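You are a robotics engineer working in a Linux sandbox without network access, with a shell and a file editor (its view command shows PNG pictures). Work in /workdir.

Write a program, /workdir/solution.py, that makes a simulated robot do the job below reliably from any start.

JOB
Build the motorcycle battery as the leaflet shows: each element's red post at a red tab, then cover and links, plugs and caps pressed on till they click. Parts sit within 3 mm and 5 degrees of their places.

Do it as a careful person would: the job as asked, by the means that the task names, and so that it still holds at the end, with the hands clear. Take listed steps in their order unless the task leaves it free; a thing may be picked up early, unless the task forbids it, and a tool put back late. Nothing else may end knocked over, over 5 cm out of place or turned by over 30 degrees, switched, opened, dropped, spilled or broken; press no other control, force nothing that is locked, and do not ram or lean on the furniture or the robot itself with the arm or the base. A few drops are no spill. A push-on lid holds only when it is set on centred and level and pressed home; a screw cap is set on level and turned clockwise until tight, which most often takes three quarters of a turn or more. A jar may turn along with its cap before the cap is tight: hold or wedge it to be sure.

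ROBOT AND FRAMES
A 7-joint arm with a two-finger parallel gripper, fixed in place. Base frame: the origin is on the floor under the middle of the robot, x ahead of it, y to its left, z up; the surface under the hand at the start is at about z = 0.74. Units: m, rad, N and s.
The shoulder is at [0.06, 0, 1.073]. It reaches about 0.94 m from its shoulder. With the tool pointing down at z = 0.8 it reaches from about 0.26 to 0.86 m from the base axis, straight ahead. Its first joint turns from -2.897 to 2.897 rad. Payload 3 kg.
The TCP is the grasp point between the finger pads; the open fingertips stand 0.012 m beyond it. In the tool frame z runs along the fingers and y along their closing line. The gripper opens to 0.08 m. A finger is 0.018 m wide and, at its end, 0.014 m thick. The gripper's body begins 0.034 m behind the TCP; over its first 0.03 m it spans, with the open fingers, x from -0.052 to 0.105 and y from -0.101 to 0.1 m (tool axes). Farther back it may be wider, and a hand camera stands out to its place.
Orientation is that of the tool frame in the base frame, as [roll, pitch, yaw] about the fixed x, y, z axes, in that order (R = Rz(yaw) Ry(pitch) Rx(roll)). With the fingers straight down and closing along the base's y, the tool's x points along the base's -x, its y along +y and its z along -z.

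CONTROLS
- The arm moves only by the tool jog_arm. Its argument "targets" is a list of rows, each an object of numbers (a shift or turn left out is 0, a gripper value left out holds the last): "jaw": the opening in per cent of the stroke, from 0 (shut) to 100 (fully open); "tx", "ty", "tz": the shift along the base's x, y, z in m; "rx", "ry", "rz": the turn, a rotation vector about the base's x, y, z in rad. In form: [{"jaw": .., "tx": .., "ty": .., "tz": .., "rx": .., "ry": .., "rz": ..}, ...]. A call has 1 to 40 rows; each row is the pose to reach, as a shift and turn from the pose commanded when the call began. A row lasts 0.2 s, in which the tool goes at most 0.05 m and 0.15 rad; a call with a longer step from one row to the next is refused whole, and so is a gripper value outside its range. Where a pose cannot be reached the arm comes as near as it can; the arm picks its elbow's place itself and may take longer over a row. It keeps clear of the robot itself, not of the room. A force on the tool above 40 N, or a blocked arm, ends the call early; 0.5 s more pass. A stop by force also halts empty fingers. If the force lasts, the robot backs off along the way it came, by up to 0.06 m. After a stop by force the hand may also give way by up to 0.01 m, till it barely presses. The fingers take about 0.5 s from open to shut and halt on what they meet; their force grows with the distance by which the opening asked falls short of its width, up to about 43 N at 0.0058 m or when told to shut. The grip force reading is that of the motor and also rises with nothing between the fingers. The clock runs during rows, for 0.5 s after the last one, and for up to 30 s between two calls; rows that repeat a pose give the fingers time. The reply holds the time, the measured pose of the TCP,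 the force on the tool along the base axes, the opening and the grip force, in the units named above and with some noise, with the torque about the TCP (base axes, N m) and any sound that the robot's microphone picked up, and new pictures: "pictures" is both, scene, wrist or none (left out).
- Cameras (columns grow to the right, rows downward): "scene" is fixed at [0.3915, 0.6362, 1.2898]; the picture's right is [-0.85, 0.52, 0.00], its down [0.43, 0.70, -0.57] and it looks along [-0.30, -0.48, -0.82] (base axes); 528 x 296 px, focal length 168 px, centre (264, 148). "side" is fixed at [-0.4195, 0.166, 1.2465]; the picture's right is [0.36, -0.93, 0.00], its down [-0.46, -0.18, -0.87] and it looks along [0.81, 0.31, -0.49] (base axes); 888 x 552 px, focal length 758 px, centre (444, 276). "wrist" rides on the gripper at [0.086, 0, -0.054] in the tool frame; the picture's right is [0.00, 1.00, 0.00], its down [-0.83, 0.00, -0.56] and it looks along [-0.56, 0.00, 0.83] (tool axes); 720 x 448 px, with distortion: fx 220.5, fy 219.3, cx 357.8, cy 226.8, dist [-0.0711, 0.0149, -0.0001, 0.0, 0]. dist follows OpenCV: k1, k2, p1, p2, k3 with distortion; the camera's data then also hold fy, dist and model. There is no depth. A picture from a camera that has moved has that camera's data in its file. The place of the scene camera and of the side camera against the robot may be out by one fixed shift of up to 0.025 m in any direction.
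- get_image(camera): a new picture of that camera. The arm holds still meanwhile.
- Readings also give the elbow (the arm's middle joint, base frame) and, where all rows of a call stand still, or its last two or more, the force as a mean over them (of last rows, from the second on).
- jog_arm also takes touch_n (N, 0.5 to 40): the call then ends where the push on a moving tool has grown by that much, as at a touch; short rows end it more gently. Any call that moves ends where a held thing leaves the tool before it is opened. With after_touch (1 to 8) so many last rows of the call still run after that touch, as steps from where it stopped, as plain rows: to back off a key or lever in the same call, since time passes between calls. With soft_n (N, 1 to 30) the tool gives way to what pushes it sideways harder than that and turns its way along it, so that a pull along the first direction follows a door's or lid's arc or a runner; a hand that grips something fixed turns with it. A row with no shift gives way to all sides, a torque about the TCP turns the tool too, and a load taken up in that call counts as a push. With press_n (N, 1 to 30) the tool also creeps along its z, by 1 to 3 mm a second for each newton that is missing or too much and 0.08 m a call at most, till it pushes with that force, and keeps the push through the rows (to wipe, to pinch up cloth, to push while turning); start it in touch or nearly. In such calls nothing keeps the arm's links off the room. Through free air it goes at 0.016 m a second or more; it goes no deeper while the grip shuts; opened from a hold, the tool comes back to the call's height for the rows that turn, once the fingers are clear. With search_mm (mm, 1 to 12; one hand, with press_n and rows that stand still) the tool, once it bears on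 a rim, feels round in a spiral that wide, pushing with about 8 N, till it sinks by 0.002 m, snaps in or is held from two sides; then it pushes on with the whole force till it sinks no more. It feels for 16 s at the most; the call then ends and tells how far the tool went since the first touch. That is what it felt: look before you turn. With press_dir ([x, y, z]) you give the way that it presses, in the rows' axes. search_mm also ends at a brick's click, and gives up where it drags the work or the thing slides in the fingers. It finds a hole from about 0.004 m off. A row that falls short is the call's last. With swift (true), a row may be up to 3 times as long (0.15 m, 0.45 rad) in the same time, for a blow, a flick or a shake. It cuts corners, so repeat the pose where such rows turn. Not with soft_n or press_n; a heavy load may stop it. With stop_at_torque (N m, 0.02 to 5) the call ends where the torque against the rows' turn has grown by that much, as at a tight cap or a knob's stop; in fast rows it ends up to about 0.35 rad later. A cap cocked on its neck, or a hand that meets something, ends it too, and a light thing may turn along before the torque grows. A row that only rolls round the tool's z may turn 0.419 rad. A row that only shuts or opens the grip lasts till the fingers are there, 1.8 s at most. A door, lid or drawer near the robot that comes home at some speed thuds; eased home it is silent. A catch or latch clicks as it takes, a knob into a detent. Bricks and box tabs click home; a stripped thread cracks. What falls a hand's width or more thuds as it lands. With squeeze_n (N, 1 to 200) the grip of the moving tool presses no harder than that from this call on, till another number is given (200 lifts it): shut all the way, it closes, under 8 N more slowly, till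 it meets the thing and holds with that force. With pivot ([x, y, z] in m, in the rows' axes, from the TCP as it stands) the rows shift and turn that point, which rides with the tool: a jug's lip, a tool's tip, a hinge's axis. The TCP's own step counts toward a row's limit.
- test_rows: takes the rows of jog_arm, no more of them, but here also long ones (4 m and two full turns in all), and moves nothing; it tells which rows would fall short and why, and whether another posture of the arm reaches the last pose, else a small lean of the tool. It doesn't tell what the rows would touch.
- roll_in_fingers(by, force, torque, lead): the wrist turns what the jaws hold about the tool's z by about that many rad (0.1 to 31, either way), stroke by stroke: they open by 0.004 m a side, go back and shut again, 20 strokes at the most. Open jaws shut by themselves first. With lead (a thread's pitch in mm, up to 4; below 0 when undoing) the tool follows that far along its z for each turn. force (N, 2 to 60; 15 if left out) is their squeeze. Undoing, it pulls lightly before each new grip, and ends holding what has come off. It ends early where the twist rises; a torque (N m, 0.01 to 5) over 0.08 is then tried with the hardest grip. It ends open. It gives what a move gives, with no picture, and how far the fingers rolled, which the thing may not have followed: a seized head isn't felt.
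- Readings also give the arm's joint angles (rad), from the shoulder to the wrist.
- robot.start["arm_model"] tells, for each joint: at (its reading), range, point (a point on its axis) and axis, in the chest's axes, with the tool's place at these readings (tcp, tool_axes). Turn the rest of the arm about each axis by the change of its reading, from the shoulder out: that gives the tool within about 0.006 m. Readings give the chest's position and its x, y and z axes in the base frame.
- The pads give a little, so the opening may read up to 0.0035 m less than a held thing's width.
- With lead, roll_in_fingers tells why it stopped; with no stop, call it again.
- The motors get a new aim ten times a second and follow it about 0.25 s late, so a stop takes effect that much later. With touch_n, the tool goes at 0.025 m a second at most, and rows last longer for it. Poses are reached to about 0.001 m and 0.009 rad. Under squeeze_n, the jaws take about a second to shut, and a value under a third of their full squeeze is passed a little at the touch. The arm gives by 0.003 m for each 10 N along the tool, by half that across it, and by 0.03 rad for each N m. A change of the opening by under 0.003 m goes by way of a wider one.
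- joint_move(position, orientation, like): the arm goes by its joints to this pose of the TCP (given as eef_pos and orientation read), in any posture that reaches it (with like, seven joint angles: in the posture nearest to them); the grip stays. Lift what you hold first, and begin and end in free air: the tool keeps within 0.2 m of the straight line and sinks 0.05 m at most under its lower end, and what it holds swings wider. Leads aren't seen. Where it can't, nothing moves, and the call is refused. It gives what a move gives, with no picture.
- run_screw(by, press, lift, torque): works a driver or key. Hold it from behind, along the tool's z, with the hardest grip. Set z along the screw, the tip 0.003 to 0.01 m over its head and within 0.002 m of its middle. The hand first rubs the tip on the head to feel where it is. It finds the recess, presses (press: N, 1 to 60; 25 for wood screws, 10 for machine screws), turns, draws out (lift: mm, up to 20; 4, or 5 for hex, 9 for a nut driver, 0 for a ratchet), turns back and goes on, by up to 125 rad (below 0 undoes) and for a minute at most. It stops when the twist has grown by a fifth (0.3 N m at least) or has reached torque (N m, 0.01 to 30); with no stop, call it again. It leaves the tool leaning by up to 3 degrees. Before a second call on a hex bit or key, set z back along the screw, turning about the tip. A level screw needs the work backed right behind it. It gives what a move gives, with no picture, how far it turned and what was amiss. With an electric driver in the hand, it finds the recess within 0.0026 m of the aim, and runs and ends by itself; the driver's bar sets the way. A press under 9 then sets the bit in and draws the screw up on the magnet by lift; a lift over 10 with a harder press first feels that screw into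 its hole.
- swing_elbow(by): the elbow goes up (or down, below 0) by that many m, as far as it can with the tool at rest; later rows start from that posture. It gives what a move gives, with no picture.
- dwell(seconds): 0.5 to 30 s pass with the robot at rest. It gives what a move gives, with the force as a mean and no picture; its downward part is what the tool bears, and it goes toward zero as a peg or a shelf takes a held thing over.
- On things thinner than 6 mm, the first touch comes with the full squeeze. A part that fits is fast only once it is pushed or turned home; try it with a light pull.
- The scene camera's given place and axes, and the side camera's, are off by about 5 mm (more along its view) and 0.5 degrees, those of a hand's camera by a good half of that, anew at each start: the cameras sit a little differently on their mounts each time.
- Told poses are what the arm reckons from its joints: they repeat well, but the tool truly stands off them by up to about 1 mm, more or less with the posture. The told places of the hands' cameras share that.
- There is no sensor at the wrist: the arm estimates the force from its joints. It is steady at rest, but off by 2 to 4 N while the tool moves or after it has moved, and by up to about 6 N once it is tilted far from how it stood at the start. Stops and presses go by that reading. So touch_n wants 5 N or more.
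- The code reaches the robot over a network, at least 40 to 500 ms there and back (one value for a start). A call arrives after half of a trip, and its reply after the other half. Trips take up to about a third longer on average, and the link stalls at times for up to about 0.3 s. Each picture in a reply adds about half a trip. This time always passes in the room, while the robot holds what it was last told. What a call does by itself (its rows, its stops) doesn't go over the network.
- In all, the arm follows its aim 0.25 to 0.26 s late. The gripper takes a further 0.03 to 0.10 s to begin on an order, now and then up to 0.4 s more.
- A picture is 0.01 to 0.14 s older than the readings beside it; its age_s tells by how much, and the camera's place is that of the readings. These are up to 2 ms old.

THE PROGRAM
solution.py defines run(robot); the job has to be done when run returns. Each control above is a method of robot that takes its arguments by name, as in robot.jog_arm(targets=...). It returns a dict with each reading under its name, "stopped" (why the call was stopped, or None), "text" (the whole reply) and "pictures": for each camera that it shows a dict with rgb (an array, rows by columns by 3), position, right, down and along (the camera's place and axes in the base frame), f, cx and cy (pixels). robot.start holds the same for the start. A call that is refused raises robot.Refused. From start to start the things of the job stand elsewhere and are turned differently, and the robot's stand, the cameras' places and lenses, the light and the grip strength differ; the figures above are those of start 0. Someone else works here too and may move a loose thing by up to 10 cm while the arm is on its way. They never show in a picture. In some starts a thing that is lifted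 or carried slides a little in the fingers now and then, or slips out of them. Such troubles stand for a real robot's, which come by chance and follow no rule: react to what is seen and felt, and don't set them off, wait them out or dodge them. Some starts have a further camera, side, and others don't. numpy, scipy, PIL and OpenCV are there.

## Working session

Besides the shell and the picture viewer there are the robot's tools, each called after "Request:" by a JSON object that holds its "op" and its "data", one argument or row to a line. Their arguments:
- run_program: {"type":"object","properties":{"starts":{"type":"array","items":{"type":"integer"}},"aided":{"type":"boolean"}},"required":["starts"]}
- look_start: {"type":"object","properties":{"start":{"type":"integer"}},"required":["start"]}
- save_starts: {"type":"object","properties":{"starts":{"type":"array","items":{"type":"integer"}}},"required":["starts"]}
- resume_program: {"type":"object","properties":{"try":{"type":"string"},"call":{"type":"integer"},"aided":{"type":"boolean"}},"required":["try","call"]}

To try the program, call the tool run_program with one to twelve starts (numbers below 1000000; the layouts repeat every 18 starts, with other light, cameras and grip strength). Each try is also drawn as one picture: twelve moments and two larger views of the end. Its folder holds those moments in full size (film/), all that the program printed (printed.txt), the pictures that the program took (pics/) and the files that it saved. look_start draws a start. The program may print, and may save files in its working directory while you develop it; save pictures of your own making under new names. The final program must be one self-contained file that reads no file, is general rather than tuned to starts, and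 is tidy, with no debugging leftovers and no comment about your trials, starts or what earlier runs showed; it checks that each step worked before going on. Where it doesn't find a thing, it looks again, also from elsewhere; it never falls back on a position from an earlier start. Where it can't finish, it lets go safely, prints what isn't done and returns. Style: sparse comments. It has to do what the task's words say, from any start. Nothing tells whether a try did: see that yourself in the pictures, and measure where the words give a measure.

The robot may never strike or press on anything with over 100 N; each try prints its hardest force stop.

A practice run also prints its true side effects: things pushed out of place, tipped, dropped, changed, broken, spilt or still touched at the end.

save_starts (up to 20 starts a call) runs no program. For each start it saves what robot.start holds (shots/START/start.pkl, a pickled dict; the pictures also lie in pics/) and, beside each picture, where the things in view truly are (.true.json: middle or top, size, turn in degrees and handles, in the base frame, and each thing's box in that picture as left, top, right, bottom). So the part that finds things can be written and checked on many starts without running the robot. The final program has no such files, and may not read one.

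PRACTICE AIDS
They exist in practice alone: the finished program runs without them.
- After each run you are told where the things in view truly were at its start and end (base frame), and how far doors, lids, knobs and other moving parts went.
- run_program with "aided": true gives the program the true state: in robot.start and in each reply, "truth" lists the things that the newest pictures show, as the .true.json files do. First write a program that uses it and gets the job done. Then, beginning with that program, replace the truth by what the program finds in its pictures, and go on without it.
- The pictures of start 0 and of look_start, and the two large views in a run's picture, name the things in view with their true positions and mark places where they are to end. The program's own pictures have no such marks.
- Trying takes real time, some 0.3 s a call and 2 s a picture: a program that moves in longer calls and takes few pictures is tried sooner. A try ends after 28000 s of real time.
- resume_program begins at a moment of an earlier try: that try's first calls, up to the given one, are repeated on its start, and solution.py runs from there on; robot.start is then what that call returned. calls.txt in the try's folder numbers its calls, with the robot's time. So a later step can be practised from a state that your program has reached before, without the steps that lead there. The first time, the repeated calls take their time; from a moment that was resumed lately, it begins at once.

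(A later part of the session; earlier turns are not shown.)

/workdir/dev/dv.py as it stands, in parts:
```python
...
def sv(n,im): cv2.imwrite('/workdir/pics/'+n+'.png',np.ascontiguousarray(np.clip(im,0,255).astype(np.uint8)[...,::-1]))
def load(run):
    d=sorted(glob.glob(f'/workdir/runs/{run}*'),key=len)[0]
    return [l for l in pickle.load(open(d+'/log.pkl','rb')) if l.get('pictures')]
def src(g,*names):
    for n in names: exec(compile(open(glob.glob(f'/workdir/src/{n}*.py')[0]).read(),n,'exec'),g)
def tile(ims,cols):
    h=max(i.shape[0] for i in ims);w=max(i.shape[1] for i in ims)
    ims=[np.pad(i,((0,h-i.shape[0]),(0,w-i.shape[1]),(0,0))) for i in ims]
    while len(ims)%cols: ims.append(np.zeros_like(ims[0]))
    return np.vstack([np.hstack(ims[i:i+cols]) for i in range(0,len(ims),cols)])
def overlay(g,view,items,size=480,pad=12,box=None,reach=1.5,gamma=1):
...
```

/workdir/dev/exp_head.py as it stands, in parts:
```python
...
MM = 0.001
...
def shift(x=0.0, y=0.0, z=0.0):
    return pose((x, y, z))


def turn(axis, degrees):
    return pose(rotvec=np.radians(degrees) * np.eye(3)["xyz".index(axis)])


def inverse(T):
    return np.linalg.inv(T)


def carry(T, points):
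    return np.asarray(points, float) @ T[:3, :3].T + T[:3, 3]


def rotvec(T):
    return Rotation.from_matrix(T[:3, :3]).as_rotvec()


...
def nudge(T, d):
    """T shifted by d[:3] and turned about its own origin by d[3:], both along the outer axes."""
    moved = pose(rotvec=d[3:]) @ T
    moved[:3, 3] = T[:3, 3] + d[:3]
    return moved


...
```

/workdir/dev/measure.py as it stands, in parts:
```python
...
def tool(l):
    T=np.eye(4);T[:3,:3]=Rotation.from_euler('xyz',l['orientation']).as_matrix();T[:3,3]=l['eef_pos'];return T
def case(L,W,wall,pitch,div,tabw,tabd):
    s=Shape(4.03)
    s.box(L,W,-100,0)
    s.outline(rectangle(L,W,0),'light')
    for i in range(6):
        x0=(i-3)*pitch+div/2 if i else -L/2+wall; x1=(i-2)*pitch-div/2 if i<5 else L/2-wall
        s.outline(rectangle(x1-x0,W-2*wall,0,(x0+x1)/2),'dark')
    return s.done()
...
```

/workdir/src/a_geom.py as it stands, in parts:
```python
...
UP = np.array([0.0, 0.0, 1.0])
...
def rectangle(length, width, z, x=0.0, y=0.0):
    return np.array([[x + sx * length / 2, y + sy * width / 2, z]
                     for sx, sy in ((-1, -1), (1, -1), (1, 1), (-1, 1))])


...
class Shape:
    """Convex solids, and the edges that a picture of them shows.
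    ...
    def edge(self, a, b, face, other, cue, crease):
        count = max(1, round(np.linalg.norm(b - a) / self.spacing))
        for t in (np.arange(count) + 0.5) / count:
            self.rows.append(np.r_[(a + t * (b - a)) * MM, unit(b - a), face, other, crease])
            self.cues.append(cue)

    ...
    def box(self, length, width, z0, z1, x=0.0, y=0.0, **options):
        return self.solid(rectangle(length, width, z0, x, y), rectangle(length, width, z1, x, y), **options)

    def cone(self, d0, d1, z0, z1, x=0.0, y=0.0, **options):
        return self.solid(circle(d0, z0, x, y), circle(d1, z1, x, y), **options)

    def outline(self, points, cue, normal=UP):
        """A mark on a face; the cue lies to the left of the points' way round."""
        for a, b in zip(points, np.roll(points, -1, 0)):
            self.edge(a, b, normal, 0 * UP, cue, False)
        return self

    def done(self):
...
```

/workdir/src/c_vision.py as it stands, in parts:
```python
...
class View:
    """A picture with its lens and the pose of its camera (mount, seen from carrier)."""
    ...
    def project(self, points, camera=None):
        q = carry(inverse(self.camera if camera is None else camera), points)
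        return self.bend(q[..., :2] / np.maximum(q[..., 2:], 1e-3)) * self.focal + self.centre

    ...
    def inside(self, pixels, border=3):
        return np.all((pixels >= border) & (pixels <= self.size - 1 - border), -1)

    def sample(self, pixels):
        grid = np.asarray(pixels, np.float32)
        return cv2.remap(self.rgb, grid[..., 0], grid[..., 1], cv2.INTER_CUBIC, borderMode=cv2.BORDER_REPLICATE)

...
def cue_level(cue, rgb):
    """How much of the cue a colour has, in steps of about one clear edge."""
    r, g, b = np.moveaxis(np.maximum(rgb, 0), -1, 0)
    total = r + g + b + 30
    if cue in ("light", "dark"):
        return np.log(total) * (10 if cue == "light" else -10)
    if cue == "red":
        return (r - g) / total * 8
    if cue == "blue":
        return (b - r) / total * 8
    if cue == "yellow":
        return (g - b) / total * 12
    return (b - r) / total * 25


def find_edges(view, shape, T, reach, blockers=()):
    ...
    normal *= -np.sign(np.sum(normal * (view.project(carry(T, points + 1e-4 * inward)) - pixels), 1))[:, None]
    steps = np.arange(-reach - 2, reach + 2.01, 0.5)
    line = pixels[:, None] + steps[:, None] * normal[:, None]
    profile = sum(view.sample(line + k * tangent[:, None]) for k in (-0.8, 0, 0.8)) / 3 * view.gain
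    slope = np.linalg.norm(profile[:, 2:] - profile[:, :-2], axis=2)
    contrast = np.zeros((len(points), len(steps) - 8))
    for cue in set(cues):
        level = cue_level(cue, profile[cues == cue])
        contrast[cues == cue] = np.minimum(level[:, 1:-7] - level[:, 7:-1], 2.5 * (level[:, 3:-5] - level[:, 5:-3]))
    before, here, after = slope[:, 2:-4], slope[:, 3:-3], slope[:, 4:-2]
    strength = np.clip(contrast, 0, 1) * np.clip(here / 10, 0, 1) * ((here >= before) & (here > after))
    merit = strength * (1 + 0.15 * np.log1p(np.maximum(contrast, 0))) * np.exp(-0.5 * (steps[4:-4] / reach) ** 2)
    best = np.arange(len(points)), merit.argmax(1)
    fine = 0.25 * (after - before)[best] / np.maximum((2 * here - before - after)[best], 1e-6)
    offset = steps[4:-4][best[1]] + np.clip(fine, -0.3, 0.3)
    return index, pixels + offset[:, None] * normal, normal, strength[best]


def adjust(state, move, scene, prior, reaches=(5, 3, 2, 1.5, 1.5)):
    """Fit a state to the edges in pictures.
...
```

View /workdir/pics/t.png

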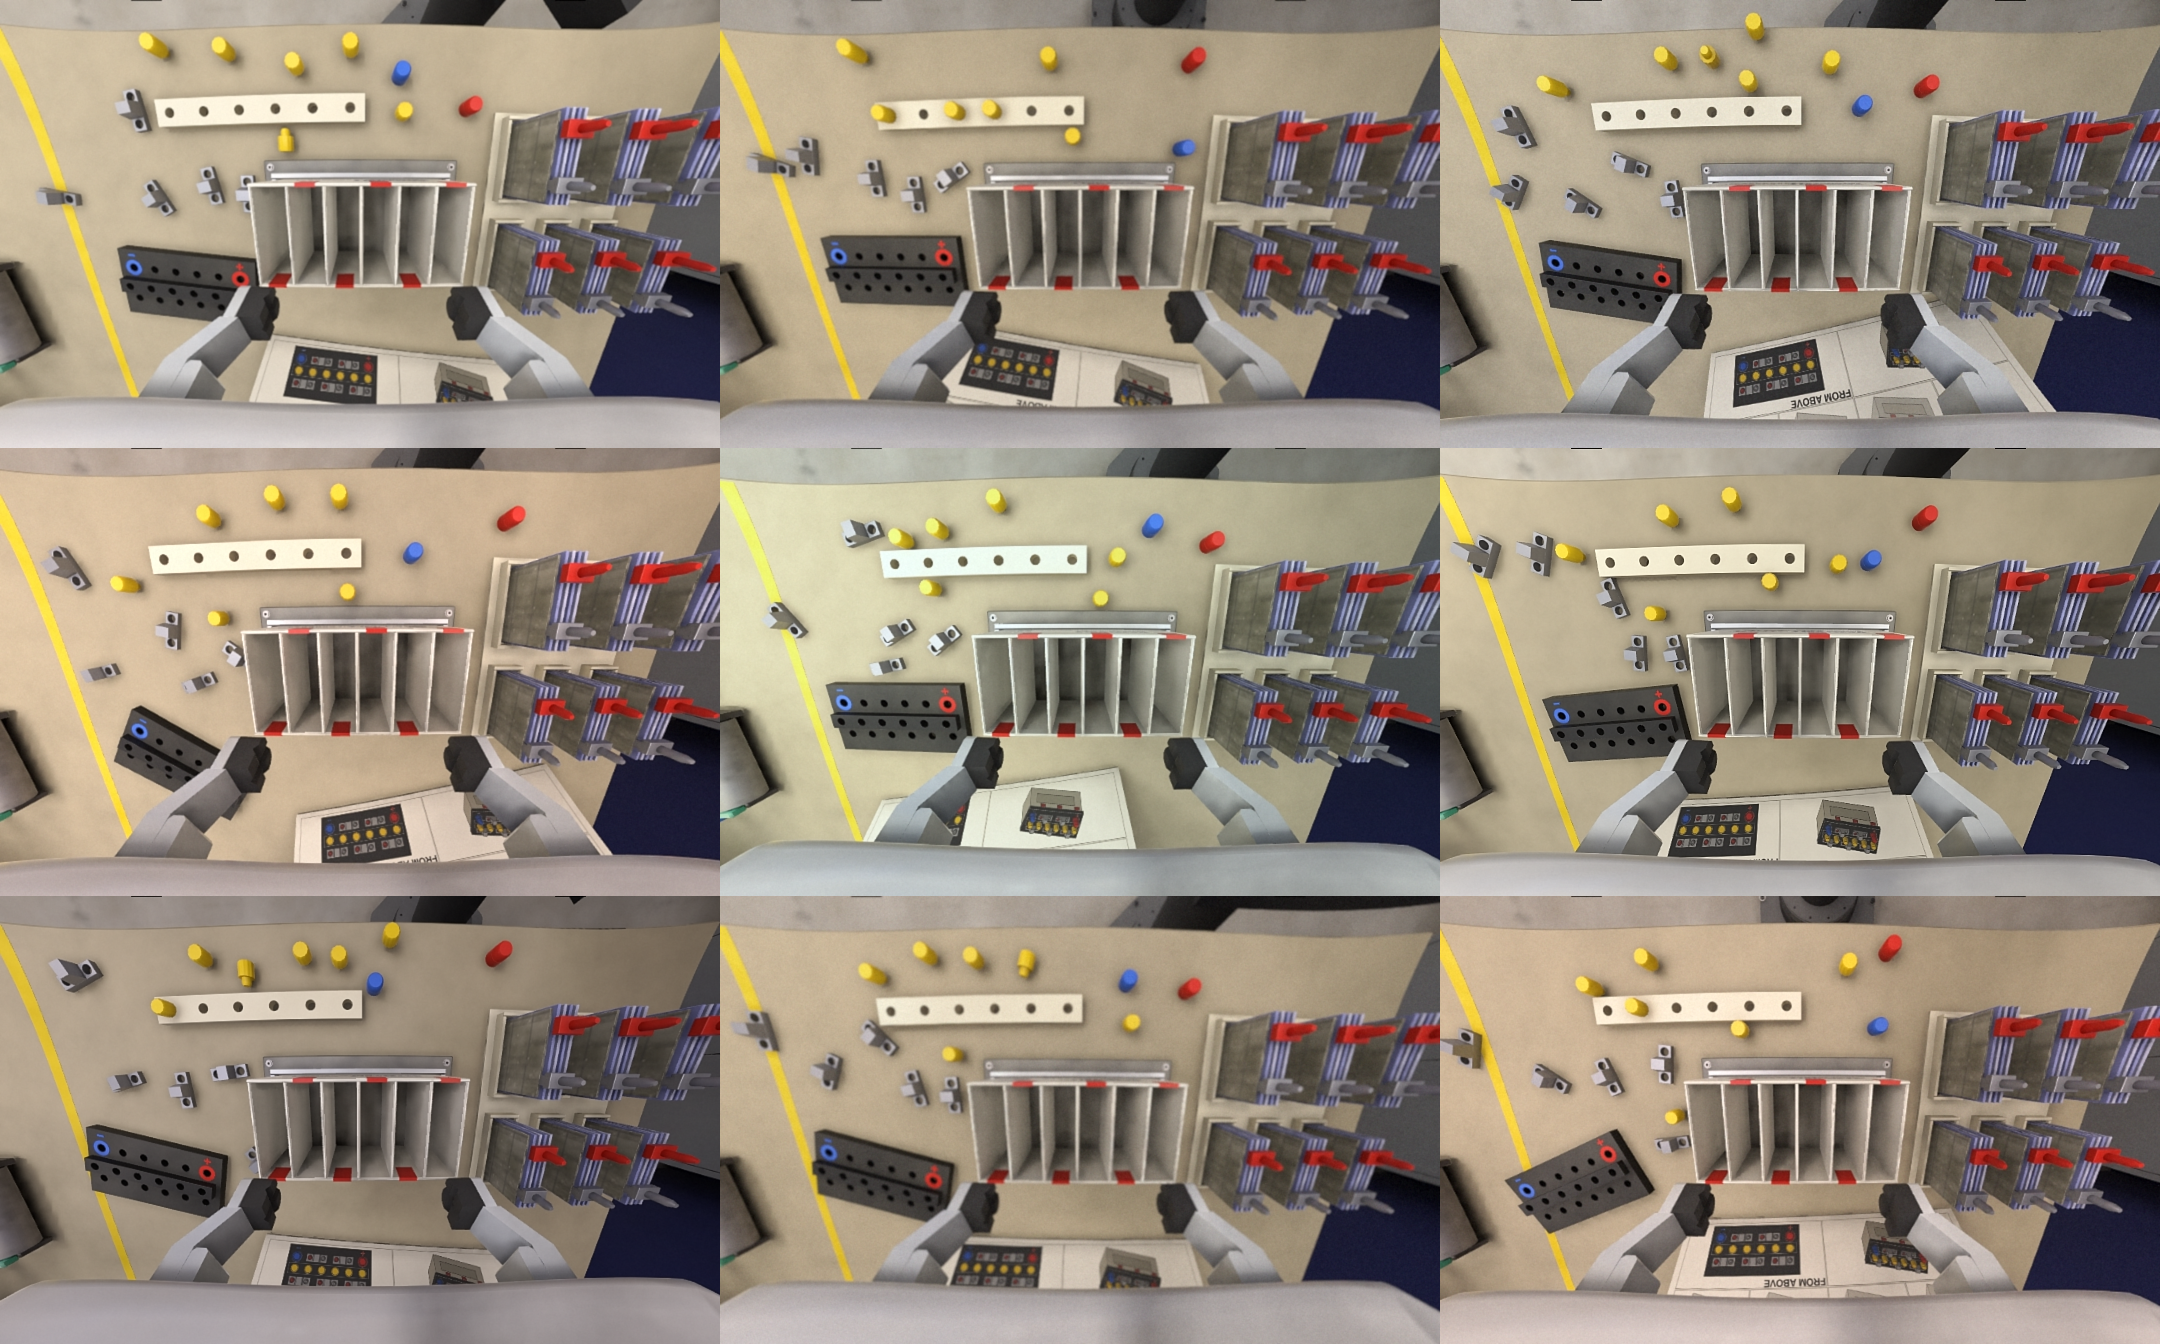

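```bash
cd /workdir; cat > /tmp/s1.py <<'E'
import sys; sys.path.insert(0,'dev')
from dv import *
import json
G=globals(); src(G,'a_')
for s in range(18):
    st=pickle.load(open(f'shots/{s}/start.pkl','rb'))
    tr={}
    for f in glob.glob(f'shots/{s}/**/*.true.json',recursive=True):
        j=json.load(open(f)); j=j if isinstance(j,list) else j.get('things',j)
        for t in j: tr[(t['name'],tuple(np.round(t['centre'],3)))]=t
    el=[t for t in tr.values() if t['name']=='cell element']
    c=np.mean([t['centre'] for t in el],0); yaw=el[0]['yaw']
    B=shift(c[0],c[1],0)@turn('z',yaw)@shift(.27,.01)
    cv=[t for t in tr.values() if 'cover' in t['name']]
    print(s,len(el),'case',B[:2,3]*1000,yaw,'tcp(b)',carry(inverse(B),st['eef_pos'])*1000,np.array(st['orientation']),'shoulder(b)',carry(inverse(B),[.06,0,1.073])[:2]*1000,'cover',[(carry(inverse(B),t['centre'])[:2]*1000,round(t['yaw']-yaw)) for t in cv],list(st['pictures']), sorted({t['name'] for t in tr.values()}) if s==0 else '')
print(st['arm_model'])
E
python3 /tmp/s1.py
```

```text
0 6 case [330. 515.] 0.0 tcp(b) [-141.6  -93.9 1072.6] [3.14 0.   3.14] shoulder(b) [-270. -515.] cover [(array([274.,  73.]), 4)] ['scene', 'wrist', 'side'] ['cell element', 'cell link', 'motorcycle battery cover', 'push-in vent plug']
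1 6 case [562.32 166.15] -45.0 tcp(b) [-248.1  -31.1 1071.9] [ 3.14  0.   -3.14] shoulder(b) [-237.71 -472.68] cover [(array([258.68, 108.56]), -6)] ['scene', 'wrist', 'side'] 
2 6 case [562.32 166.49] -45.0 tcp(b) [  73.65 -101.26 1101.5 ] [-3.14  0.   -3.14] shoulder(b) [-237.47 -472.92] cover [(array([291.44, 113.98]), -21)] ['scene', 'wrist', 'side'] 
3 6 case [330. 565.] 0.0 tcp(b) [-303.6   -8.9 1101. ] [-3.14  0.    3.14] shoulder(b) [-270. -565.] cover [(array([249.,  98.]), 2)] ['scene', 'wrist', 'side'] 
4 6 case [668.32 272.49] -45.0 tcp(b) [-443.1  -226.56 1071.  ] [-3.14  0.    3.14] shoulder(b) [-237.47 -622.83] cover [(array([274.47,  80.04]), 0)] ['scene', 'wrist', 'side'] 
5 6 case [330. 515.] 0.0 tcp(b) [-244.3 -123.2 1119.3] [ 3.14  0.   -3.14] shoulder(b) [-270. -515.] cover [(array([271.,  79.]), 3)] ['scene', 'wrist', 'side'] 
6 6 case [330. 565.] 0.0 tcp(b) [ 105.8 -351.4 1045.5] [-3.14  0.    3.14] shoulder(b) [-270. -565.] cover [(array([282., 100.]), -8)] ['scene', 'wrist', 'side'] 
7 6 case [597.49 201.49] -45.0 tcp(b) [ 187.73 -302.55 1070.6 ] [ 3.14  0.   -3.14] shoulder(b) [-237.59 -522.53] cover [(array([312.54, 122.35]), 14)] ['scene', 'wrist', 'side'] 
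8 6 case [597.49 201.49] -45.0 tcp(b) [-259.65  -80.17 1095.8 ] [3.14 0.   3.14] shoulder(b) [-237.59 -522.53] cover [(array([274.35, 166.19]), -33)] ['scene', 'wrist', 'side'] 
9 6 case [330. 515.] 0.0 tcp(b) [-178.1   20.1 1084.4] [-3.14  0.    3.14] shoulder(b) [-270. -515.] cover [(array([314., 120.]), 3)] ['scene', 'wrist', 'side'] 
10 6 case [330. 565.] 0.0 tcp(b) [  64.4 -451.5 1084.9] [-3.14  0.   -3.14] shoulder(b) [-270. -565.] cover [(array([275.,  80.]), 0)] ['scene', 'wrist', 'side'] 
11 6 case [380. 565.] 0.0 tcp(b) [-193.1 -110.4 1041.4] [ 3.14  0.   -3.14] shoulder(b) [-320. -565.] cover [(array([275.,  92.]), 6)] ['scene', 'wrist', 'side'] 
12 6 case [330. 615.] 0.0 tcp(b) [-125.8 -222.5 1035.9] [-3.14  0.    3.14] shoulder(b) [-270. -615.] cover [(array([253.,  80.]), 1)] ['scene', 'wrist', 'side'] 
13 6 case [597.32 201.49] -45.0 tcp(b) [ 115.51 -184.84 1055.9 ] [-3.14  0.   -3.14] shoulder(b) [-237.47 -522.42] cover [(array([310.53,  96.3 ]), -14)] ['scene', 'wrist', 'side'] 
14 6 case [330. 515.] 0.0 tcp(b) [-298.6   40.  1072.4] [ 3.14 -0.   -3.14] shoulder(b) [-270. -515.] cover [(array([301., 105.]), -15)] ['scene', 'wrist', 'side'] 
15 6 case [632.66 236.82] -45.0 tcp(b) [-398.69 -202.29 1110.7 ] [-3.14  0.   -3.14] shoulder(b) [-237.47 -572.39] cover [(array([273.77,  74.62]), 2)] ['scene', 'wrist', 'side'] 
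16 6 case [562.32 448.82] -45.0 tcp(b) [ -86.91 -229.63 1113.5 ] [-3.14  0.   -3.14] shoulder(b) [ -37.83 -672.56] cover [(array([341.18, 113.74]), 23)] ['scene', 'wrist', 'side'] 
17 6 case [330. 565.] 0.0 tcp(b) [ 152.4 -330.4 1041.3] [-3.14  0.   -3.14] shoulder(b) [-270. -565.] cover [(array([285.,  80.]), 14)] ['scene', 'wrist', 'side'] 
{'at': [0.50719, -0.15708, 0.00035, 2.33036, -0.00017, 0.96901, 0.50807], 'range': [[-2.86234, 2.86234], [-1.72788, 1.72788], [-2.86234, 2.86234], [0.10472, 3.03687], [-2.86234, 2.86234], [-0.57596, 3.12414], [-3.64774, 2.07694]], 'point': [[0.06, 0.0, 0.0], [0.06, 0.0, 0.0], [0.0168, -0.024, 0.3121], [0.088, 0.0156, 0.325], [0.4054, 0.1921, 0.1754], [0.4054, 0.1921, 0.1754], [0.4822, 0.2348, 0.0683]], 'axis': [[0.0, 0.0, 1.0], [-0.4858, 0.8741, 0.0], [-0.1367, -0.076, 0.9877], [-0.4861, 0.8739, -0.0001], [0.7201, 0.4005, -0.5667], [-0.4861, 0.8739, -0.0001], [-0.0005, -0.0005, -1.0]], 'slides': [False, False, False, False, False, False, False], 'tcp': [0.4822, 0.2348, -0.0317], 'tool_axes': [[-1.0, 0.0003, 0.0005], [0.0003, 1.0, -0.0005], [-0.0005, -0.0005, -1.0]]}
```

```bash
cd /workdir; cat > /tmp/c1.py <<'E'
exec(open('dev/measure.py').read().split("L=load('003')")[0])
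s,c=np.sin(np.radians(34.2)),np.cos(np.radians(34.2))
M0=np.eye(4);M0[:3,:3]=np.array([[0,1,0],[-c,0,-s],[-s,0,c]]).T;M0[:3,3]=[.086,0,-.0547]
CS=case(201,101,3,33,3,16,16)
import time
out={}
for st in (1,2,4,6,8,10,11,13,14,16):
    L=load(f'008_start{st}'); B=pickle.load(open(f'runs/008_start{st}/B.pkl','rb'))
    V=[View(l['pictures']['wrist'],tool(l),M0,l['width']) for l in L]
    t=time.time()
    def scene(x): return [(v,v.carrier@x[0],CS,x[1],[]) for v in V[:5]]
    def move(x,d): return nudge(x[0],d[:6]),nudge(x[1],d[6:])
    x,sup,n=adjust((M0,B@shift(z=.845)),move,scene,[4e-3]*3+[.01]*3+[.01,.01,.005,.003,.003,.03],reaches=(9,6,4,3,2,1.5,1.5))
    D=inverse(B)@x[1]
    print(st,round(sup,2),n,'mount',(x[0]-M0)[:3,3]*1000,rotvec(x[0]@inverse(M0))*1000,'case',D[:3,3]*1000,rotvec(D)*1000,round(time.time()-t,1))
    out[st]=x
pickle.dump(out,open('/tmp/cal.pkl','wb'))
E
python3 /tmp/c1.py
```

```text
1 0.84 2589 mount [-3.13 -2.32  1.51] [0.5  2.14 1.75] case [ -0.83   0.44 844.8 ] [-0.15 -1.73 -1.92] 0.3
2 0.86 2575 mount [-2.02  1.92 -0.78] [ 2.81  0.72 -8.01] case [  0.     0.63 847.92] [0.88 0.23 7.96] 0.3
4 0.86 2592 mount [ 0.2  -3.05  1.44] [-3.34  4.17  0.8 ] case [ -0.1    0.06 844.38] [-1.48  1.05  2.4 ] 0.2
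6 0.86 2587 mount [-1.59  1.06  1.92] [0.07 4.05 2.79] case [ -0.01   0.53 847.03] [-2.38 -1.87  0.89] 0.2
8 0.84 2596 mount [-4.68 -0.33  5.06] [-3.71 -1.4   1.91] case [  0.02  -0.08 843.64] [-0.68  1.33  1.78] 0.3
10 0.87 2587 mount [ 1.75 -2.77 -1.58] [ 0.8  -2.35  4.81] case [ -1.56   0.85 845.7 ] [ 0.25  0.64 -2.72] 0.3
11 0.87 2590 mount [-0.02 -1.24  0.92] [ 1.79  1.82 -3.19] case [ -1.04   0.82 845.45] [1.19 0.84 0.76] 0.3
13 0.87 2581 mount [-1.11 -2.33 -3.72] [-3.26 -1.85 -2.48] case [  0.65   0.77 845.28] [ 1.92 -0.34  3.96] 0.3
14 0.82 2582 mount [ 1.94 -1.43 -4.29] [ -2.     6.3  -12.44] case [  0.12  -0.32 845.8 ] [0.31 1.97 2.32] 0.2
16 0.88 2582 mount [-1.48  0.23 -1.6 ] [-1.04  6.86 -1.47] case [ -0.36   0.22 845.82] [-1.68  1.61  2.29] 0.2
```

```bash
cd /workdir; cat > /tmp/c2.py <<'E'
exec(open('dev/measure.py').read().split("L=load('003')")[0])
cal=pickle.load(open('/tmp/cal.pkl','rb'))
def views(st):
    L=load(f'008_start{st}'); M,C=cal[st]
    return [View(l['pictures']['wrist'],tool(l),M,l['width']) for l in L],C
def rect(v,C,z,x0,x1,y0,y1,k=1.5,grid=50):
    u,w=np.meshgrid(np.arange(x0,x1,1/k),np.arange(y1,y0,-1/k))
    P=carry(C,np.stack([u,w,0*u+z-845],-1)*MM)
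    px=v.project(P); im=v.sample(px)*v.inside(px)[...,None]
    im=np.ascontiguousarray(im.clip(0,255).astype(np.uint8))
    for x in range(x0//grid*grid+grid,x1,grid):
        for y in range(y0//grid*grid+grid,y1,grid):
            cv2.drawMarker(im,(int((x-x0)*k),int((y1-y)*k)),(255,0,255),cv2.MARKER_CROSS,7)
        cv2.putText(im,str(x),(int((x-x0)*k)-12,12),0,.4,(0,255,0))
    for y in range(y0//grid*grid+grid,y1,grid): cv2.putText(im,str(y),(0,int((y1-y)*k)+4),0,.4,(0,255,0))
    return im
if __name__=='__main__':
    V,C=views(11)
    sv('t',np.vstack([rect(V[0],C,740,-500,750,-300,420,1.25),rect(V[3],C,753,-200,425,-220,0,2.5,20)]))
E
python3 /tmp/c2.py
```

```text
(no output)
```

View /workdir/pics/t.png

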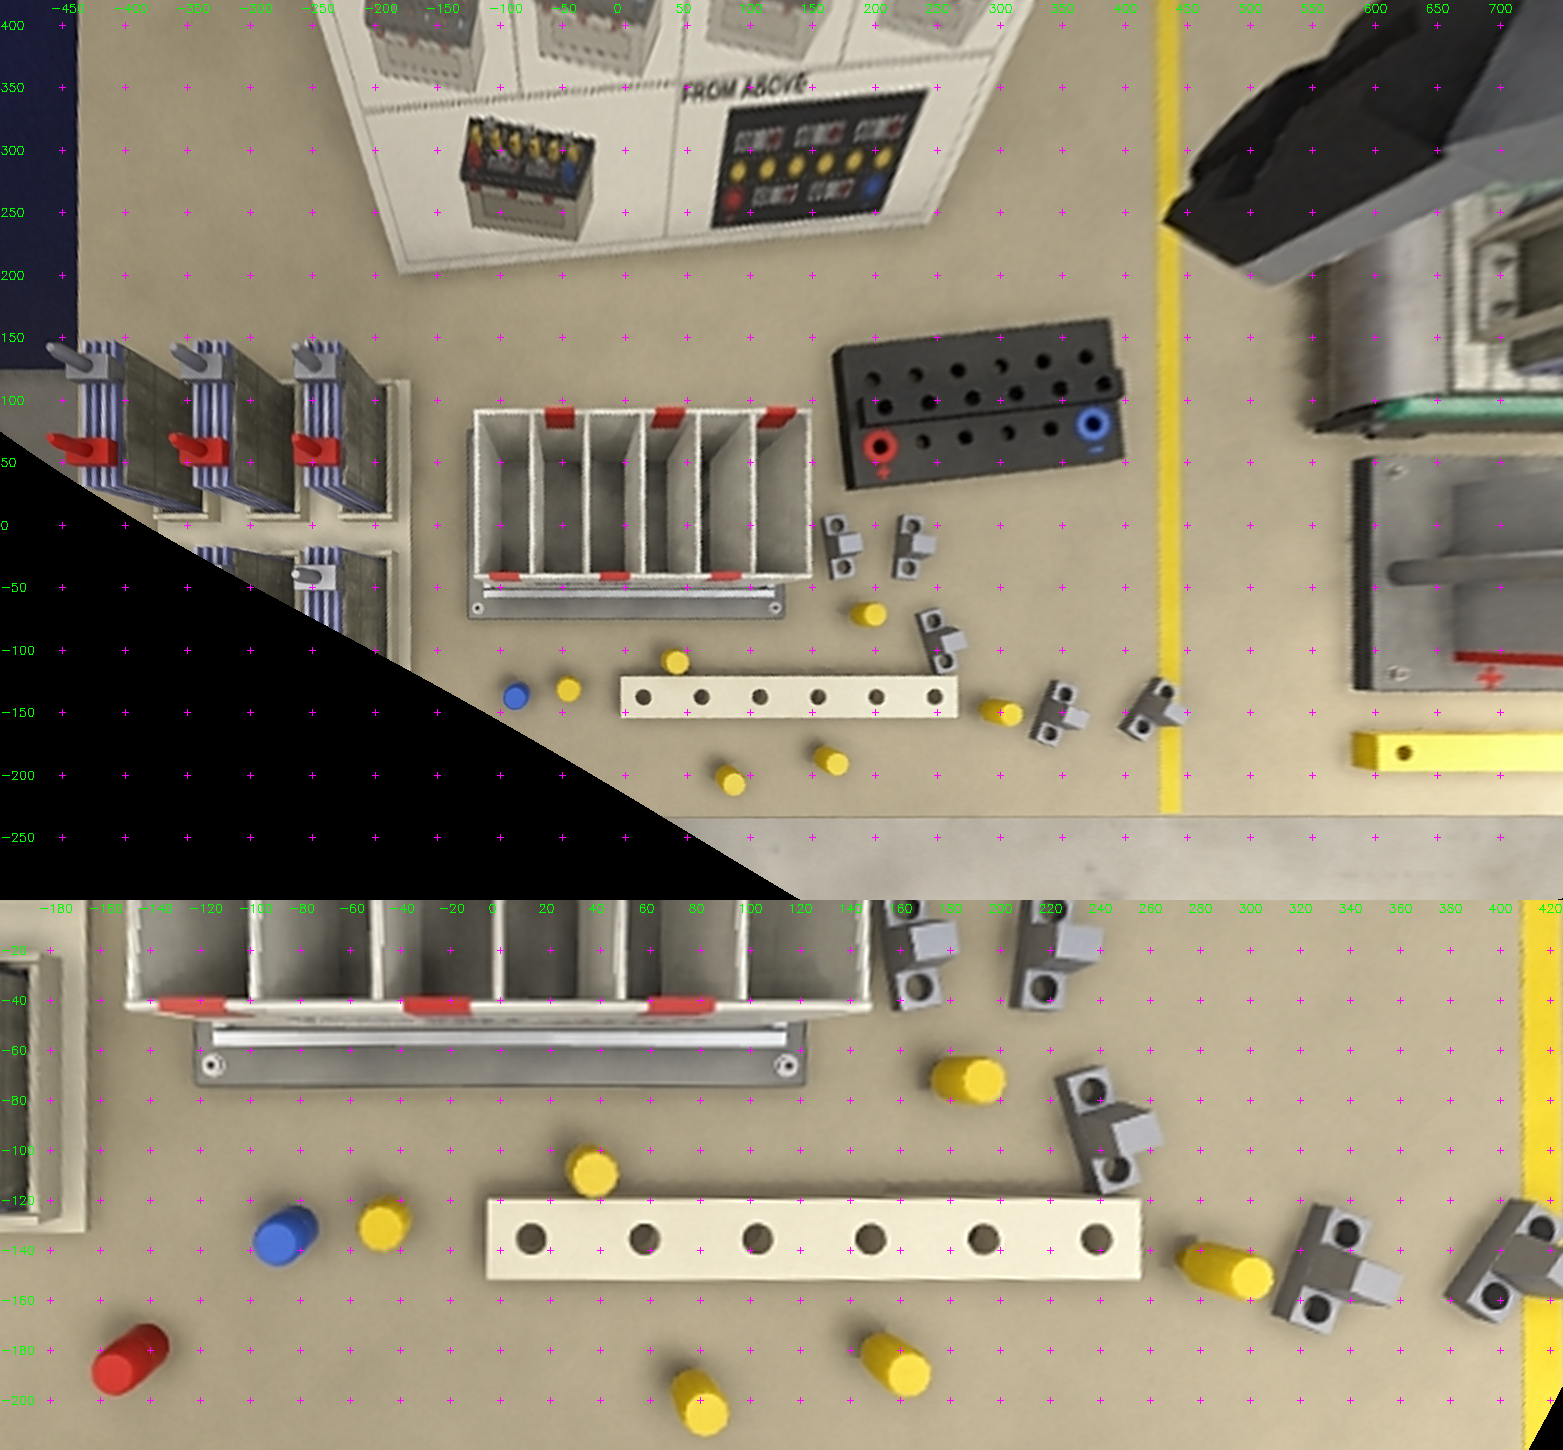

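```bash
cd /workdir; cat > /tmp/c3.py <<'E'
exec(open('/tmp/c2.py').read().split("if __name__")[0])
from scipy.optimize import least_squares
V,C=views(2)
ims=[]
for st in (2,10,4,13):
    V,C=views(st); ims.append(V[0].rgb)
sv('t',tile(ims,2))
V,C=views(2)
# corners seen in view 0 of start 2
px=np.array([[351,241],[549,162],[686,323],[388,390]],float)
def model(p):
    x,y,yaw,W,H,lean=p
    return carry(C@shift(x*MM,y*MM,-.105)@turn('z',yaw)@turn('x',lean),np.array([[W/2,0,0],[-W/2,0,0],[-W/2,H,0],[W/2,H,0]])*MM)
r=least_squares(lambda p:(V[0].project(model(p))-px).ravel(),[0,150,0,420,300,50]); print(r.x,r.fun)
E
python3 /tmp/c3.py
```

```text
[-87.14 211.73  -2.64 438.59 302.28  58.43] [-0.01  0.9  -0.39 -0.57  0.26  1.15 -0.07 -1.85]
```

View /workdir/pics/t.png

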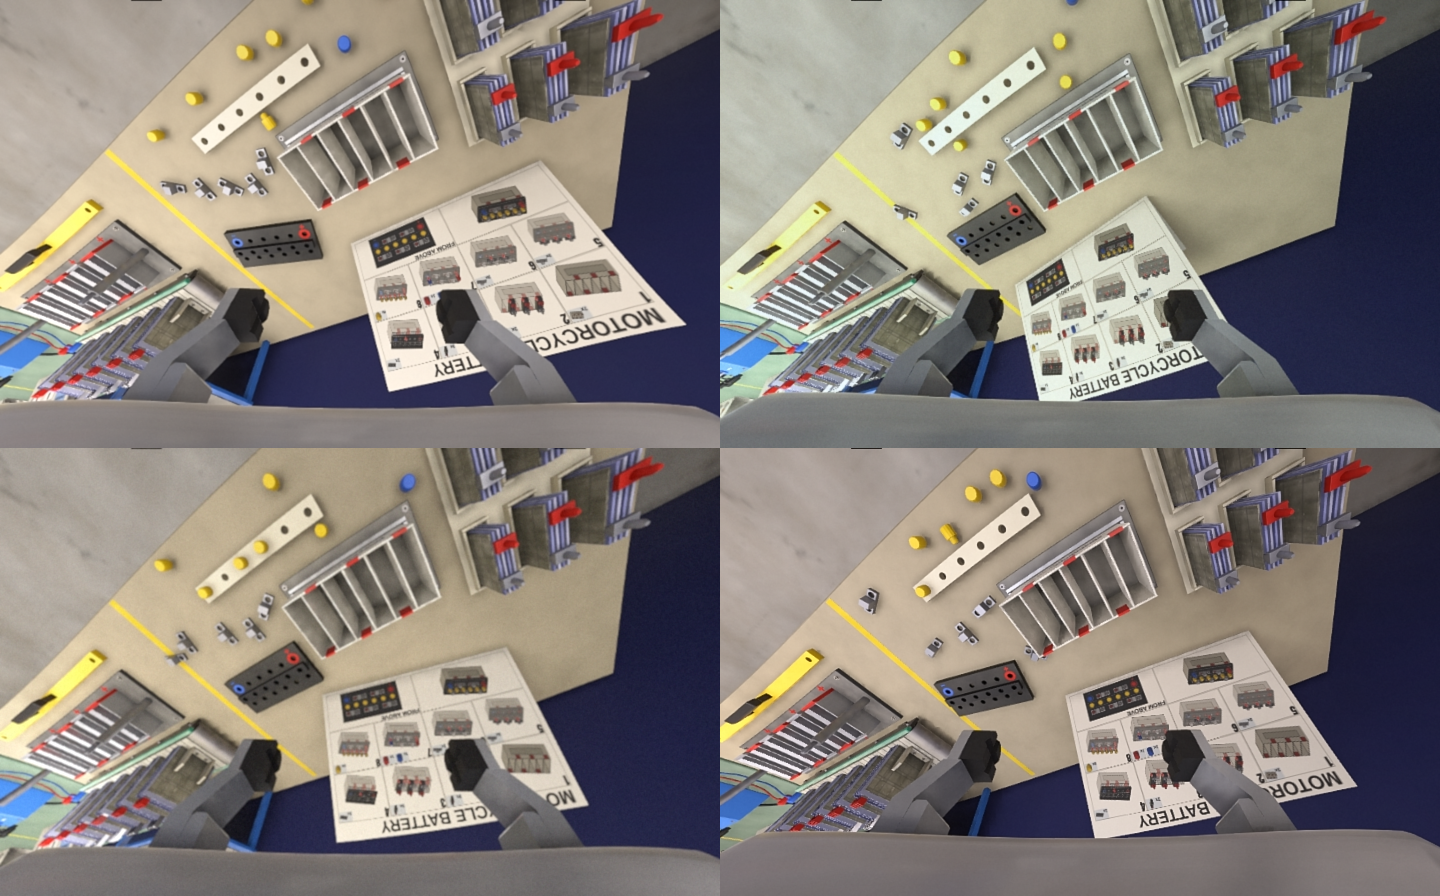

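```bash
cd /workdir; ls runs/005_start0 runs/005_start0/pics | head -60; grep -n "pictures" runs/005_start0/calls.txt | cut -c1-60 | head -30; python3 - <<'E'
import sys; sys.path.insert(0,'dev')
from dv import *
fs=sorted(glob.glob('runs/005_start0/pics/*wrist.png'))
print(len(fs))
ims=[cv2.imread(f)[...,::-1] for f in fs]
sel=[ims[i] for i in (1,2,3,4,-3,-2,-1,-4)][:6]
sv('t',tile(sel,2))
E
```

```text
runs/005_start0:
calls.txt
film
film.png
log.pkl
pics
printed.txt
solution.py

runs/005_start0/pics:
000_scene.json
000_scene.png
000_side.json
000_side.png
000_wrist.json
000_wrist.png
008_wrist.json
008_wrist.png
012_wrist.json
012_wrist.png
020_wrist.json
020_wrist.png
024_wrist.json
024_wrist.png
032_wrist.json
032_wrist.png
036_wrist.json
036_wrist.png
045_wrist.json
045_wrist.png
049_wrist.json
049_wrist.png
060_wrist.json
060_wrist.png
064_wrist.json
064_wrist.png
075_wrist.json
075_wrist.png
079_wrist.json
079_wrist.png
081_wrist.json
081_wrist.png
084_wrist.json
084_wrist.png
086_wrist.json
086_wrist.png
088_wrist.json
088_wrist.png
092_wrist.json
092_wrist.png
093_wrist.json
093_wrist.png
19
```

View /workdir/pics/t.png

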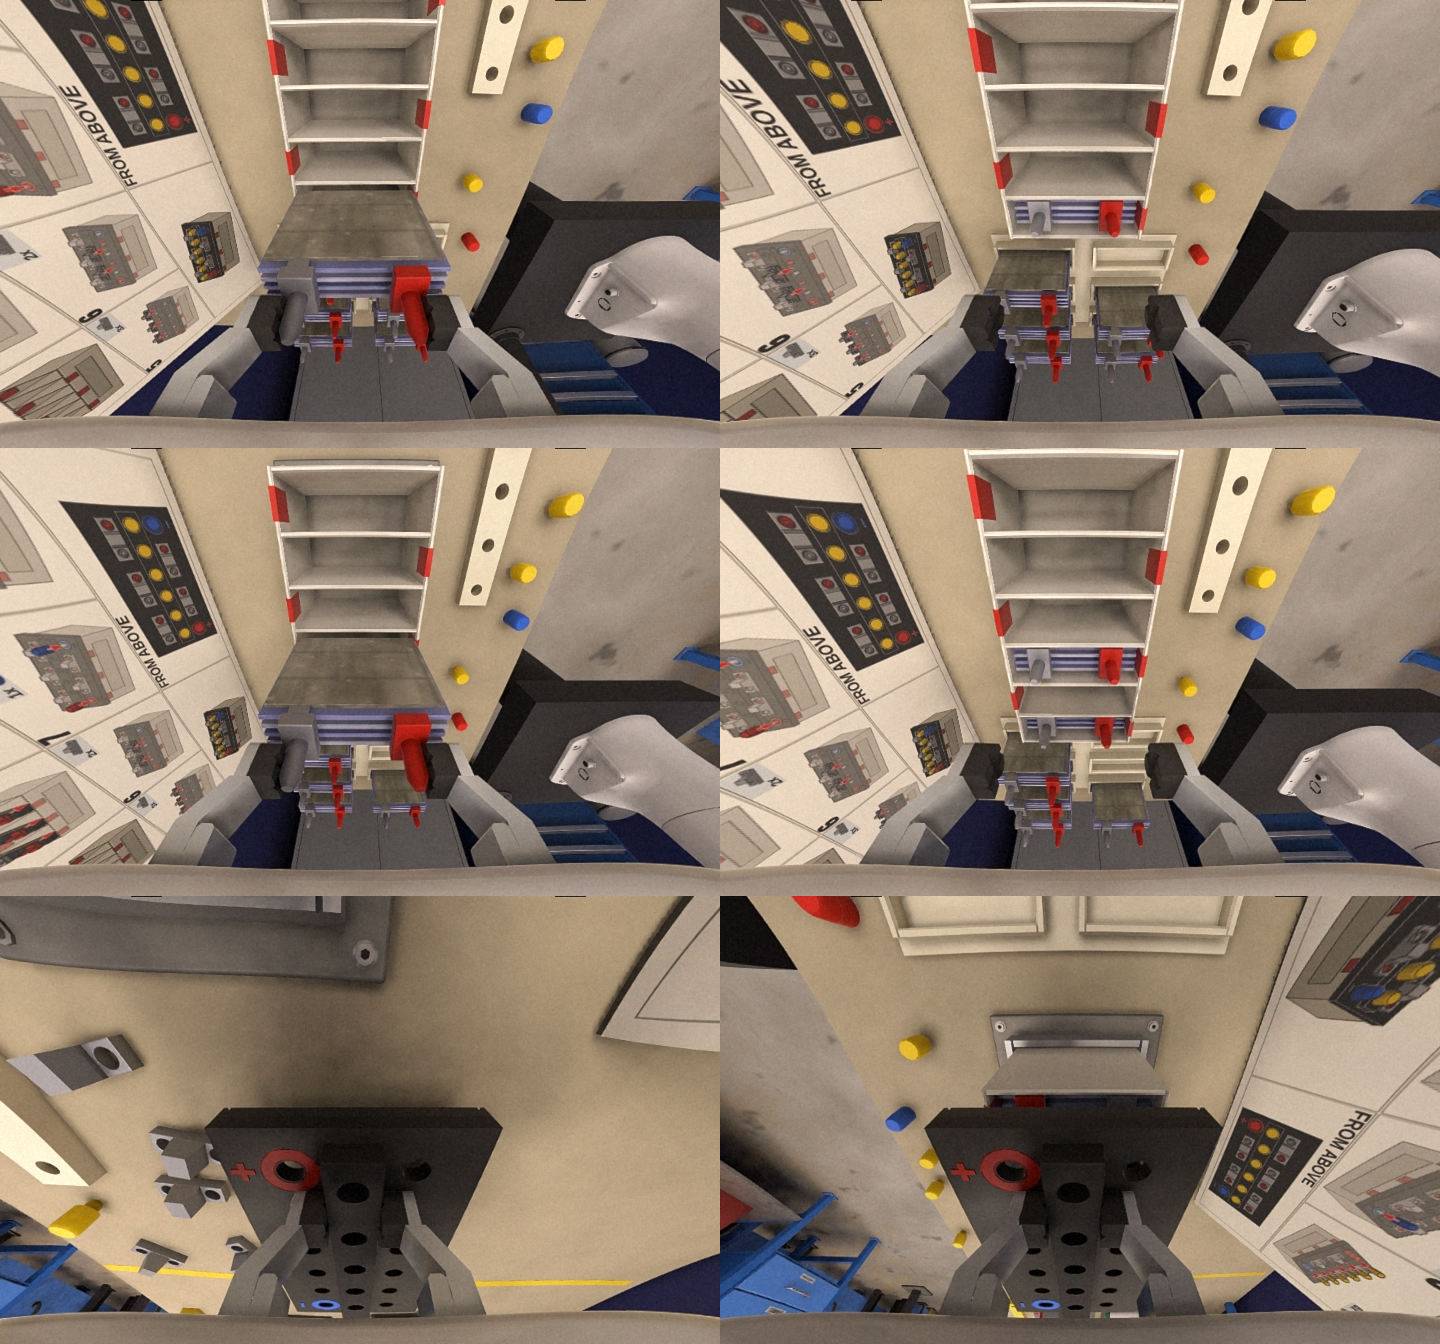

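```bash
cd /workdir; python3 - <<'E'
import sys; sys.path.insert(0,'dev')
from dv import *
a=cv2.imread('runs/005_start0/pics/008_wrist.png')[...,::-1]
L=load('008_start2'); b=L[5]['pictures']['wrist']['rgb']; c=L[2]['pictures']['wrist']['rgb']
z=lambda im,x0,y0,x1,y1,k:cv2.resize(im[y0:y1,x0:x1],None,fx=k,fy=k,interpolation=cv2.INTER_CUBIC)
sv('t',tile([z(a,240,165,470,360,3.4),z(b,350,50,540,230,3.6)],2))
E
```

```text
(no output)
```

View /workdir/pics/t.png

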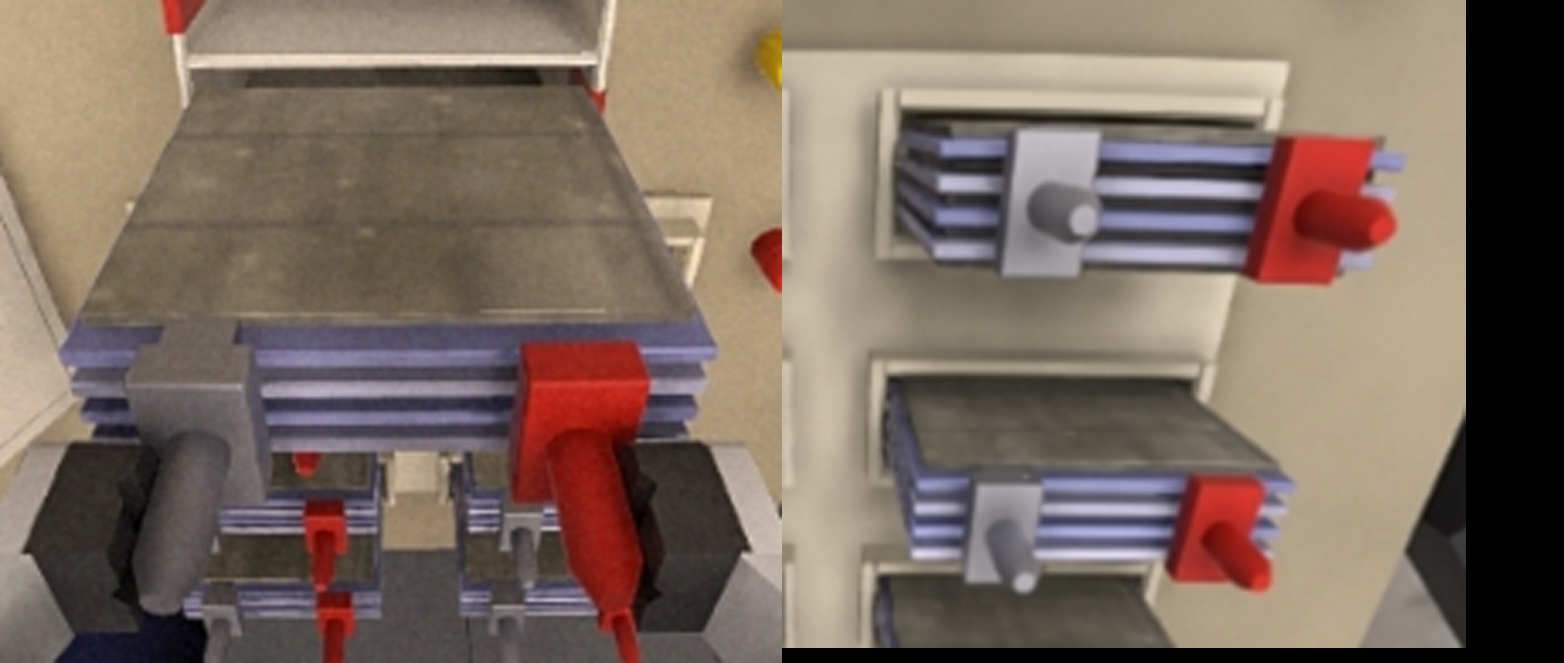

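```bash
cd /workdir; python3 - <<'E'
import re
p='src/a_geom.py'; s=open(p).read()
s=s.replace('''    def outline(self, points, cue, normal=UP):
        """A mark on a face; the cue lies to the left of the points' way round."""
        for a, b in zip(points, np.roll(points, -1, 0)):
            self.edge(a, b, normal, 0 * UP, cue, False)
        return self
''','''    def mark(self, a, b, cue, normal=UP):
        """A line on a face; the cue lies to the left of the way from a to b."""
        self.edge(np.array(a, float), np.array(b, float), normal, 0 * UP, cue, False)
        return self

    def outline(self, points, cue, normal=UP):
        for a, b in zip(points, np.roll(points, -1, 0)):
            self.mark(a, b, cue, normal)
        return self
''')
open(p,'w').write(s)
p='src/c_vision.py'; s=open(p).read()
s=s.replace('''    if cue in ("light", "dark"):
        return np.log(total) * (10 if cue == "light" else -10)''','''    if cue in ("light", "dark", "either"):
        return np.log(total) * (-10 if cue == "dark" else 10)''')
s=s.replace('''        contrast[cues == cue] = np.minimum(level[:, 1:-7] - level[:, 7:-1], 2.5 * (level[:, 3:-5] - level[:, 5:-3]))
''','''        wide, narrow = level[:, 1:-7] - level[:, 7:-1], 2.5 * (level[:, 3:-5] - level[:, 5:-3])
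        sign = np.sign(wide) if cue == "either" else 1
        contrast[cues == cue] = np.minimum(sign * wide, sign * narrow)
''')
open(p,'w').write(s)
E
cat > /tmp/c4.py <<'E'
exec(open('/tmp/c2.py').read().split("if __name__")[0])
def P(x,y,z,a): return shift(x*MM,y*MM,z*MM)@turn('z',a)
@lru_cache(64)
def el(T,W,H,z00,sl,sw,z0,z1,d,z2,d2,z3):
    s=Shape(); s.box(T,W,0,H); s.box(T-6,93,0,H+4)
    for k in (-1,1):
        n=np.array([k,0,0.]); x=k*T/2; y=k*W/2
        s.mark((x,-y,z00),(x,y,z00),'either',n).mark((x,y,8),(x,y,H),'dark',n).mark((x,-y,H),(x,-y,8),'dark',n)
        for a,b in ((-44,-36),(-16,16),(36,44)): s.mark((x,k*a,H),(x,k*b,H),'blue',n)
    for y,c in ((-26,'red'),(26,None)):
        s.box(sl,sw,z0,z1,y=y,cue=c)
        s.cone(d,d,z1,z2,y=y,cue=c,rims=(0,0)); s.cone(d,d2,z2,z3,y=y,cue=c,rims=(0,1))
    s.outline(rectangle(sl,sw,z1,y=26),'either')
    return s.done()
s,c=np.sin(np.radians(34.2)),np.cos(np.radians(34.2))
M0=np.eye(4);M0[:3,:3]=np.array([[0,1,0],[-c,0,-s],[-s,0,c]]).T;M0[:3,3]=[.086,0,-.0547]
x0=pickle.load(open('/tmp/x.pkl','rb')); Mz=nudge(M0,x0[:6]*MM); print(x0[:10])
L5=load('005'); V5=[View(l['pictures']['wrist'],tool(l),Mz,l['width']) for l in L5]
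print([round(v.width,3) for v in V5])
held=[v for v in V5 if abs(v.width-.0607)<.002][:3]
racks=[views(st) for st in (2,6,11)]
D0=np.array([28,88,76,0,26,15.6,83.5,90.7,8.5,107.4,4,113]); PR=[1,3,4,1,1,1,2,1,.5,2,1,.3]
def scene(x):
    sh=el(*x[:12]); out=[]; i=12
    for v in held:
        T=v.carrier@inverse(shift(z=.107)@turn('y',180)); T=nudge(T,x[i:i+6]*MM); i+=6
        if (T[:3,1]@UP*0+T[1,1])<0: T=T@turn('z',180)
        out.append((v,v.camera,sh,T,[]))
    for V,C in racks:
        Ts=[C@P(ex,ey,-100,0) for ex in (-200,-270) for ey in (-75,55)]
        for j in range(4): Ts[j]=nudge(Ts[j],np.r_[x[i:i+3],0,0,x[i+3]]*MM); i+=4
        for v in (V[5],V[3],V[6]):
            for j in range(4): out.append((v,v.camera,sh,Ts[j],[(sh,T) for T in Ts if T is not Ts[j]]))
    return out
x=np.r_[D0,np.zeros(18+48)]; pr=PR+[1,1,1,10,10,10]*3+[2,2,.5,20]*12
x,sup,n=adjust(x,lambda s,d:s+d,scene,pr,reaches=(5,4,3,2,1.5,1.5)); print(sup,n,x[:12]); print(x[12:30].reshape(-1,6)); print(x[30:].reshape(-1,4))
S=scene(x)
sv('t',tile([overlay(G,S[i][0],[S[i][2:]],480) for i in (0,1,3,5,7,12)],3))
E
python3 /tmp/c4.py
```

```text
[ -1.76   1.64   4.47  -1.69   4.2    1.87 329.93 515.01 844.6   -0.03]
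[0.061, 0.066, 0.061, 0.066, 0.061, 0.066, 0.061, 0.066, 0.061, 0.066, 0.061, 0.066, 0.08, 0.08, 0.045, 0.022, 0.022, 0.022]
0.77440121053293 7726 [ 23.01  91.72  78.26   0.67  25.92  15.57  83.58  90.71   8.68 108.08   4.36 112.95]
[[  0.94  -0.73  -0.44  -9.61 -16.85  13.52]
 [  1.32  -1.07  -1.05 -10.81 -22.97   3.43]
 [  2.27  -1.29  -0.61 -13.08 -21.75   6.1 ]]
[[-0.54  0.58  0.09  0.28]
 [-0.28  0.3  -0.09 -0.89]
 [-0.48  0.59  0.12 -6.69]
 [ 0.04  0.06  0.2  -7.31]
 [-0.38  0.04 -0.05  2.77]
 [-0.62  0.38 -0.28 -1.88]
 [-0.38  0.01 -0.07  2.38]
 [-0.61  0.44 -0.23 -5.21]
 [-0.53 -0.29  0.27  8.12]
 [-0.24 -0.04  0.35 -3.21]
 [-0.12 -0.36  0.28 10.01]
 [-0.27 -0.15  0.09 -2.99]]
```

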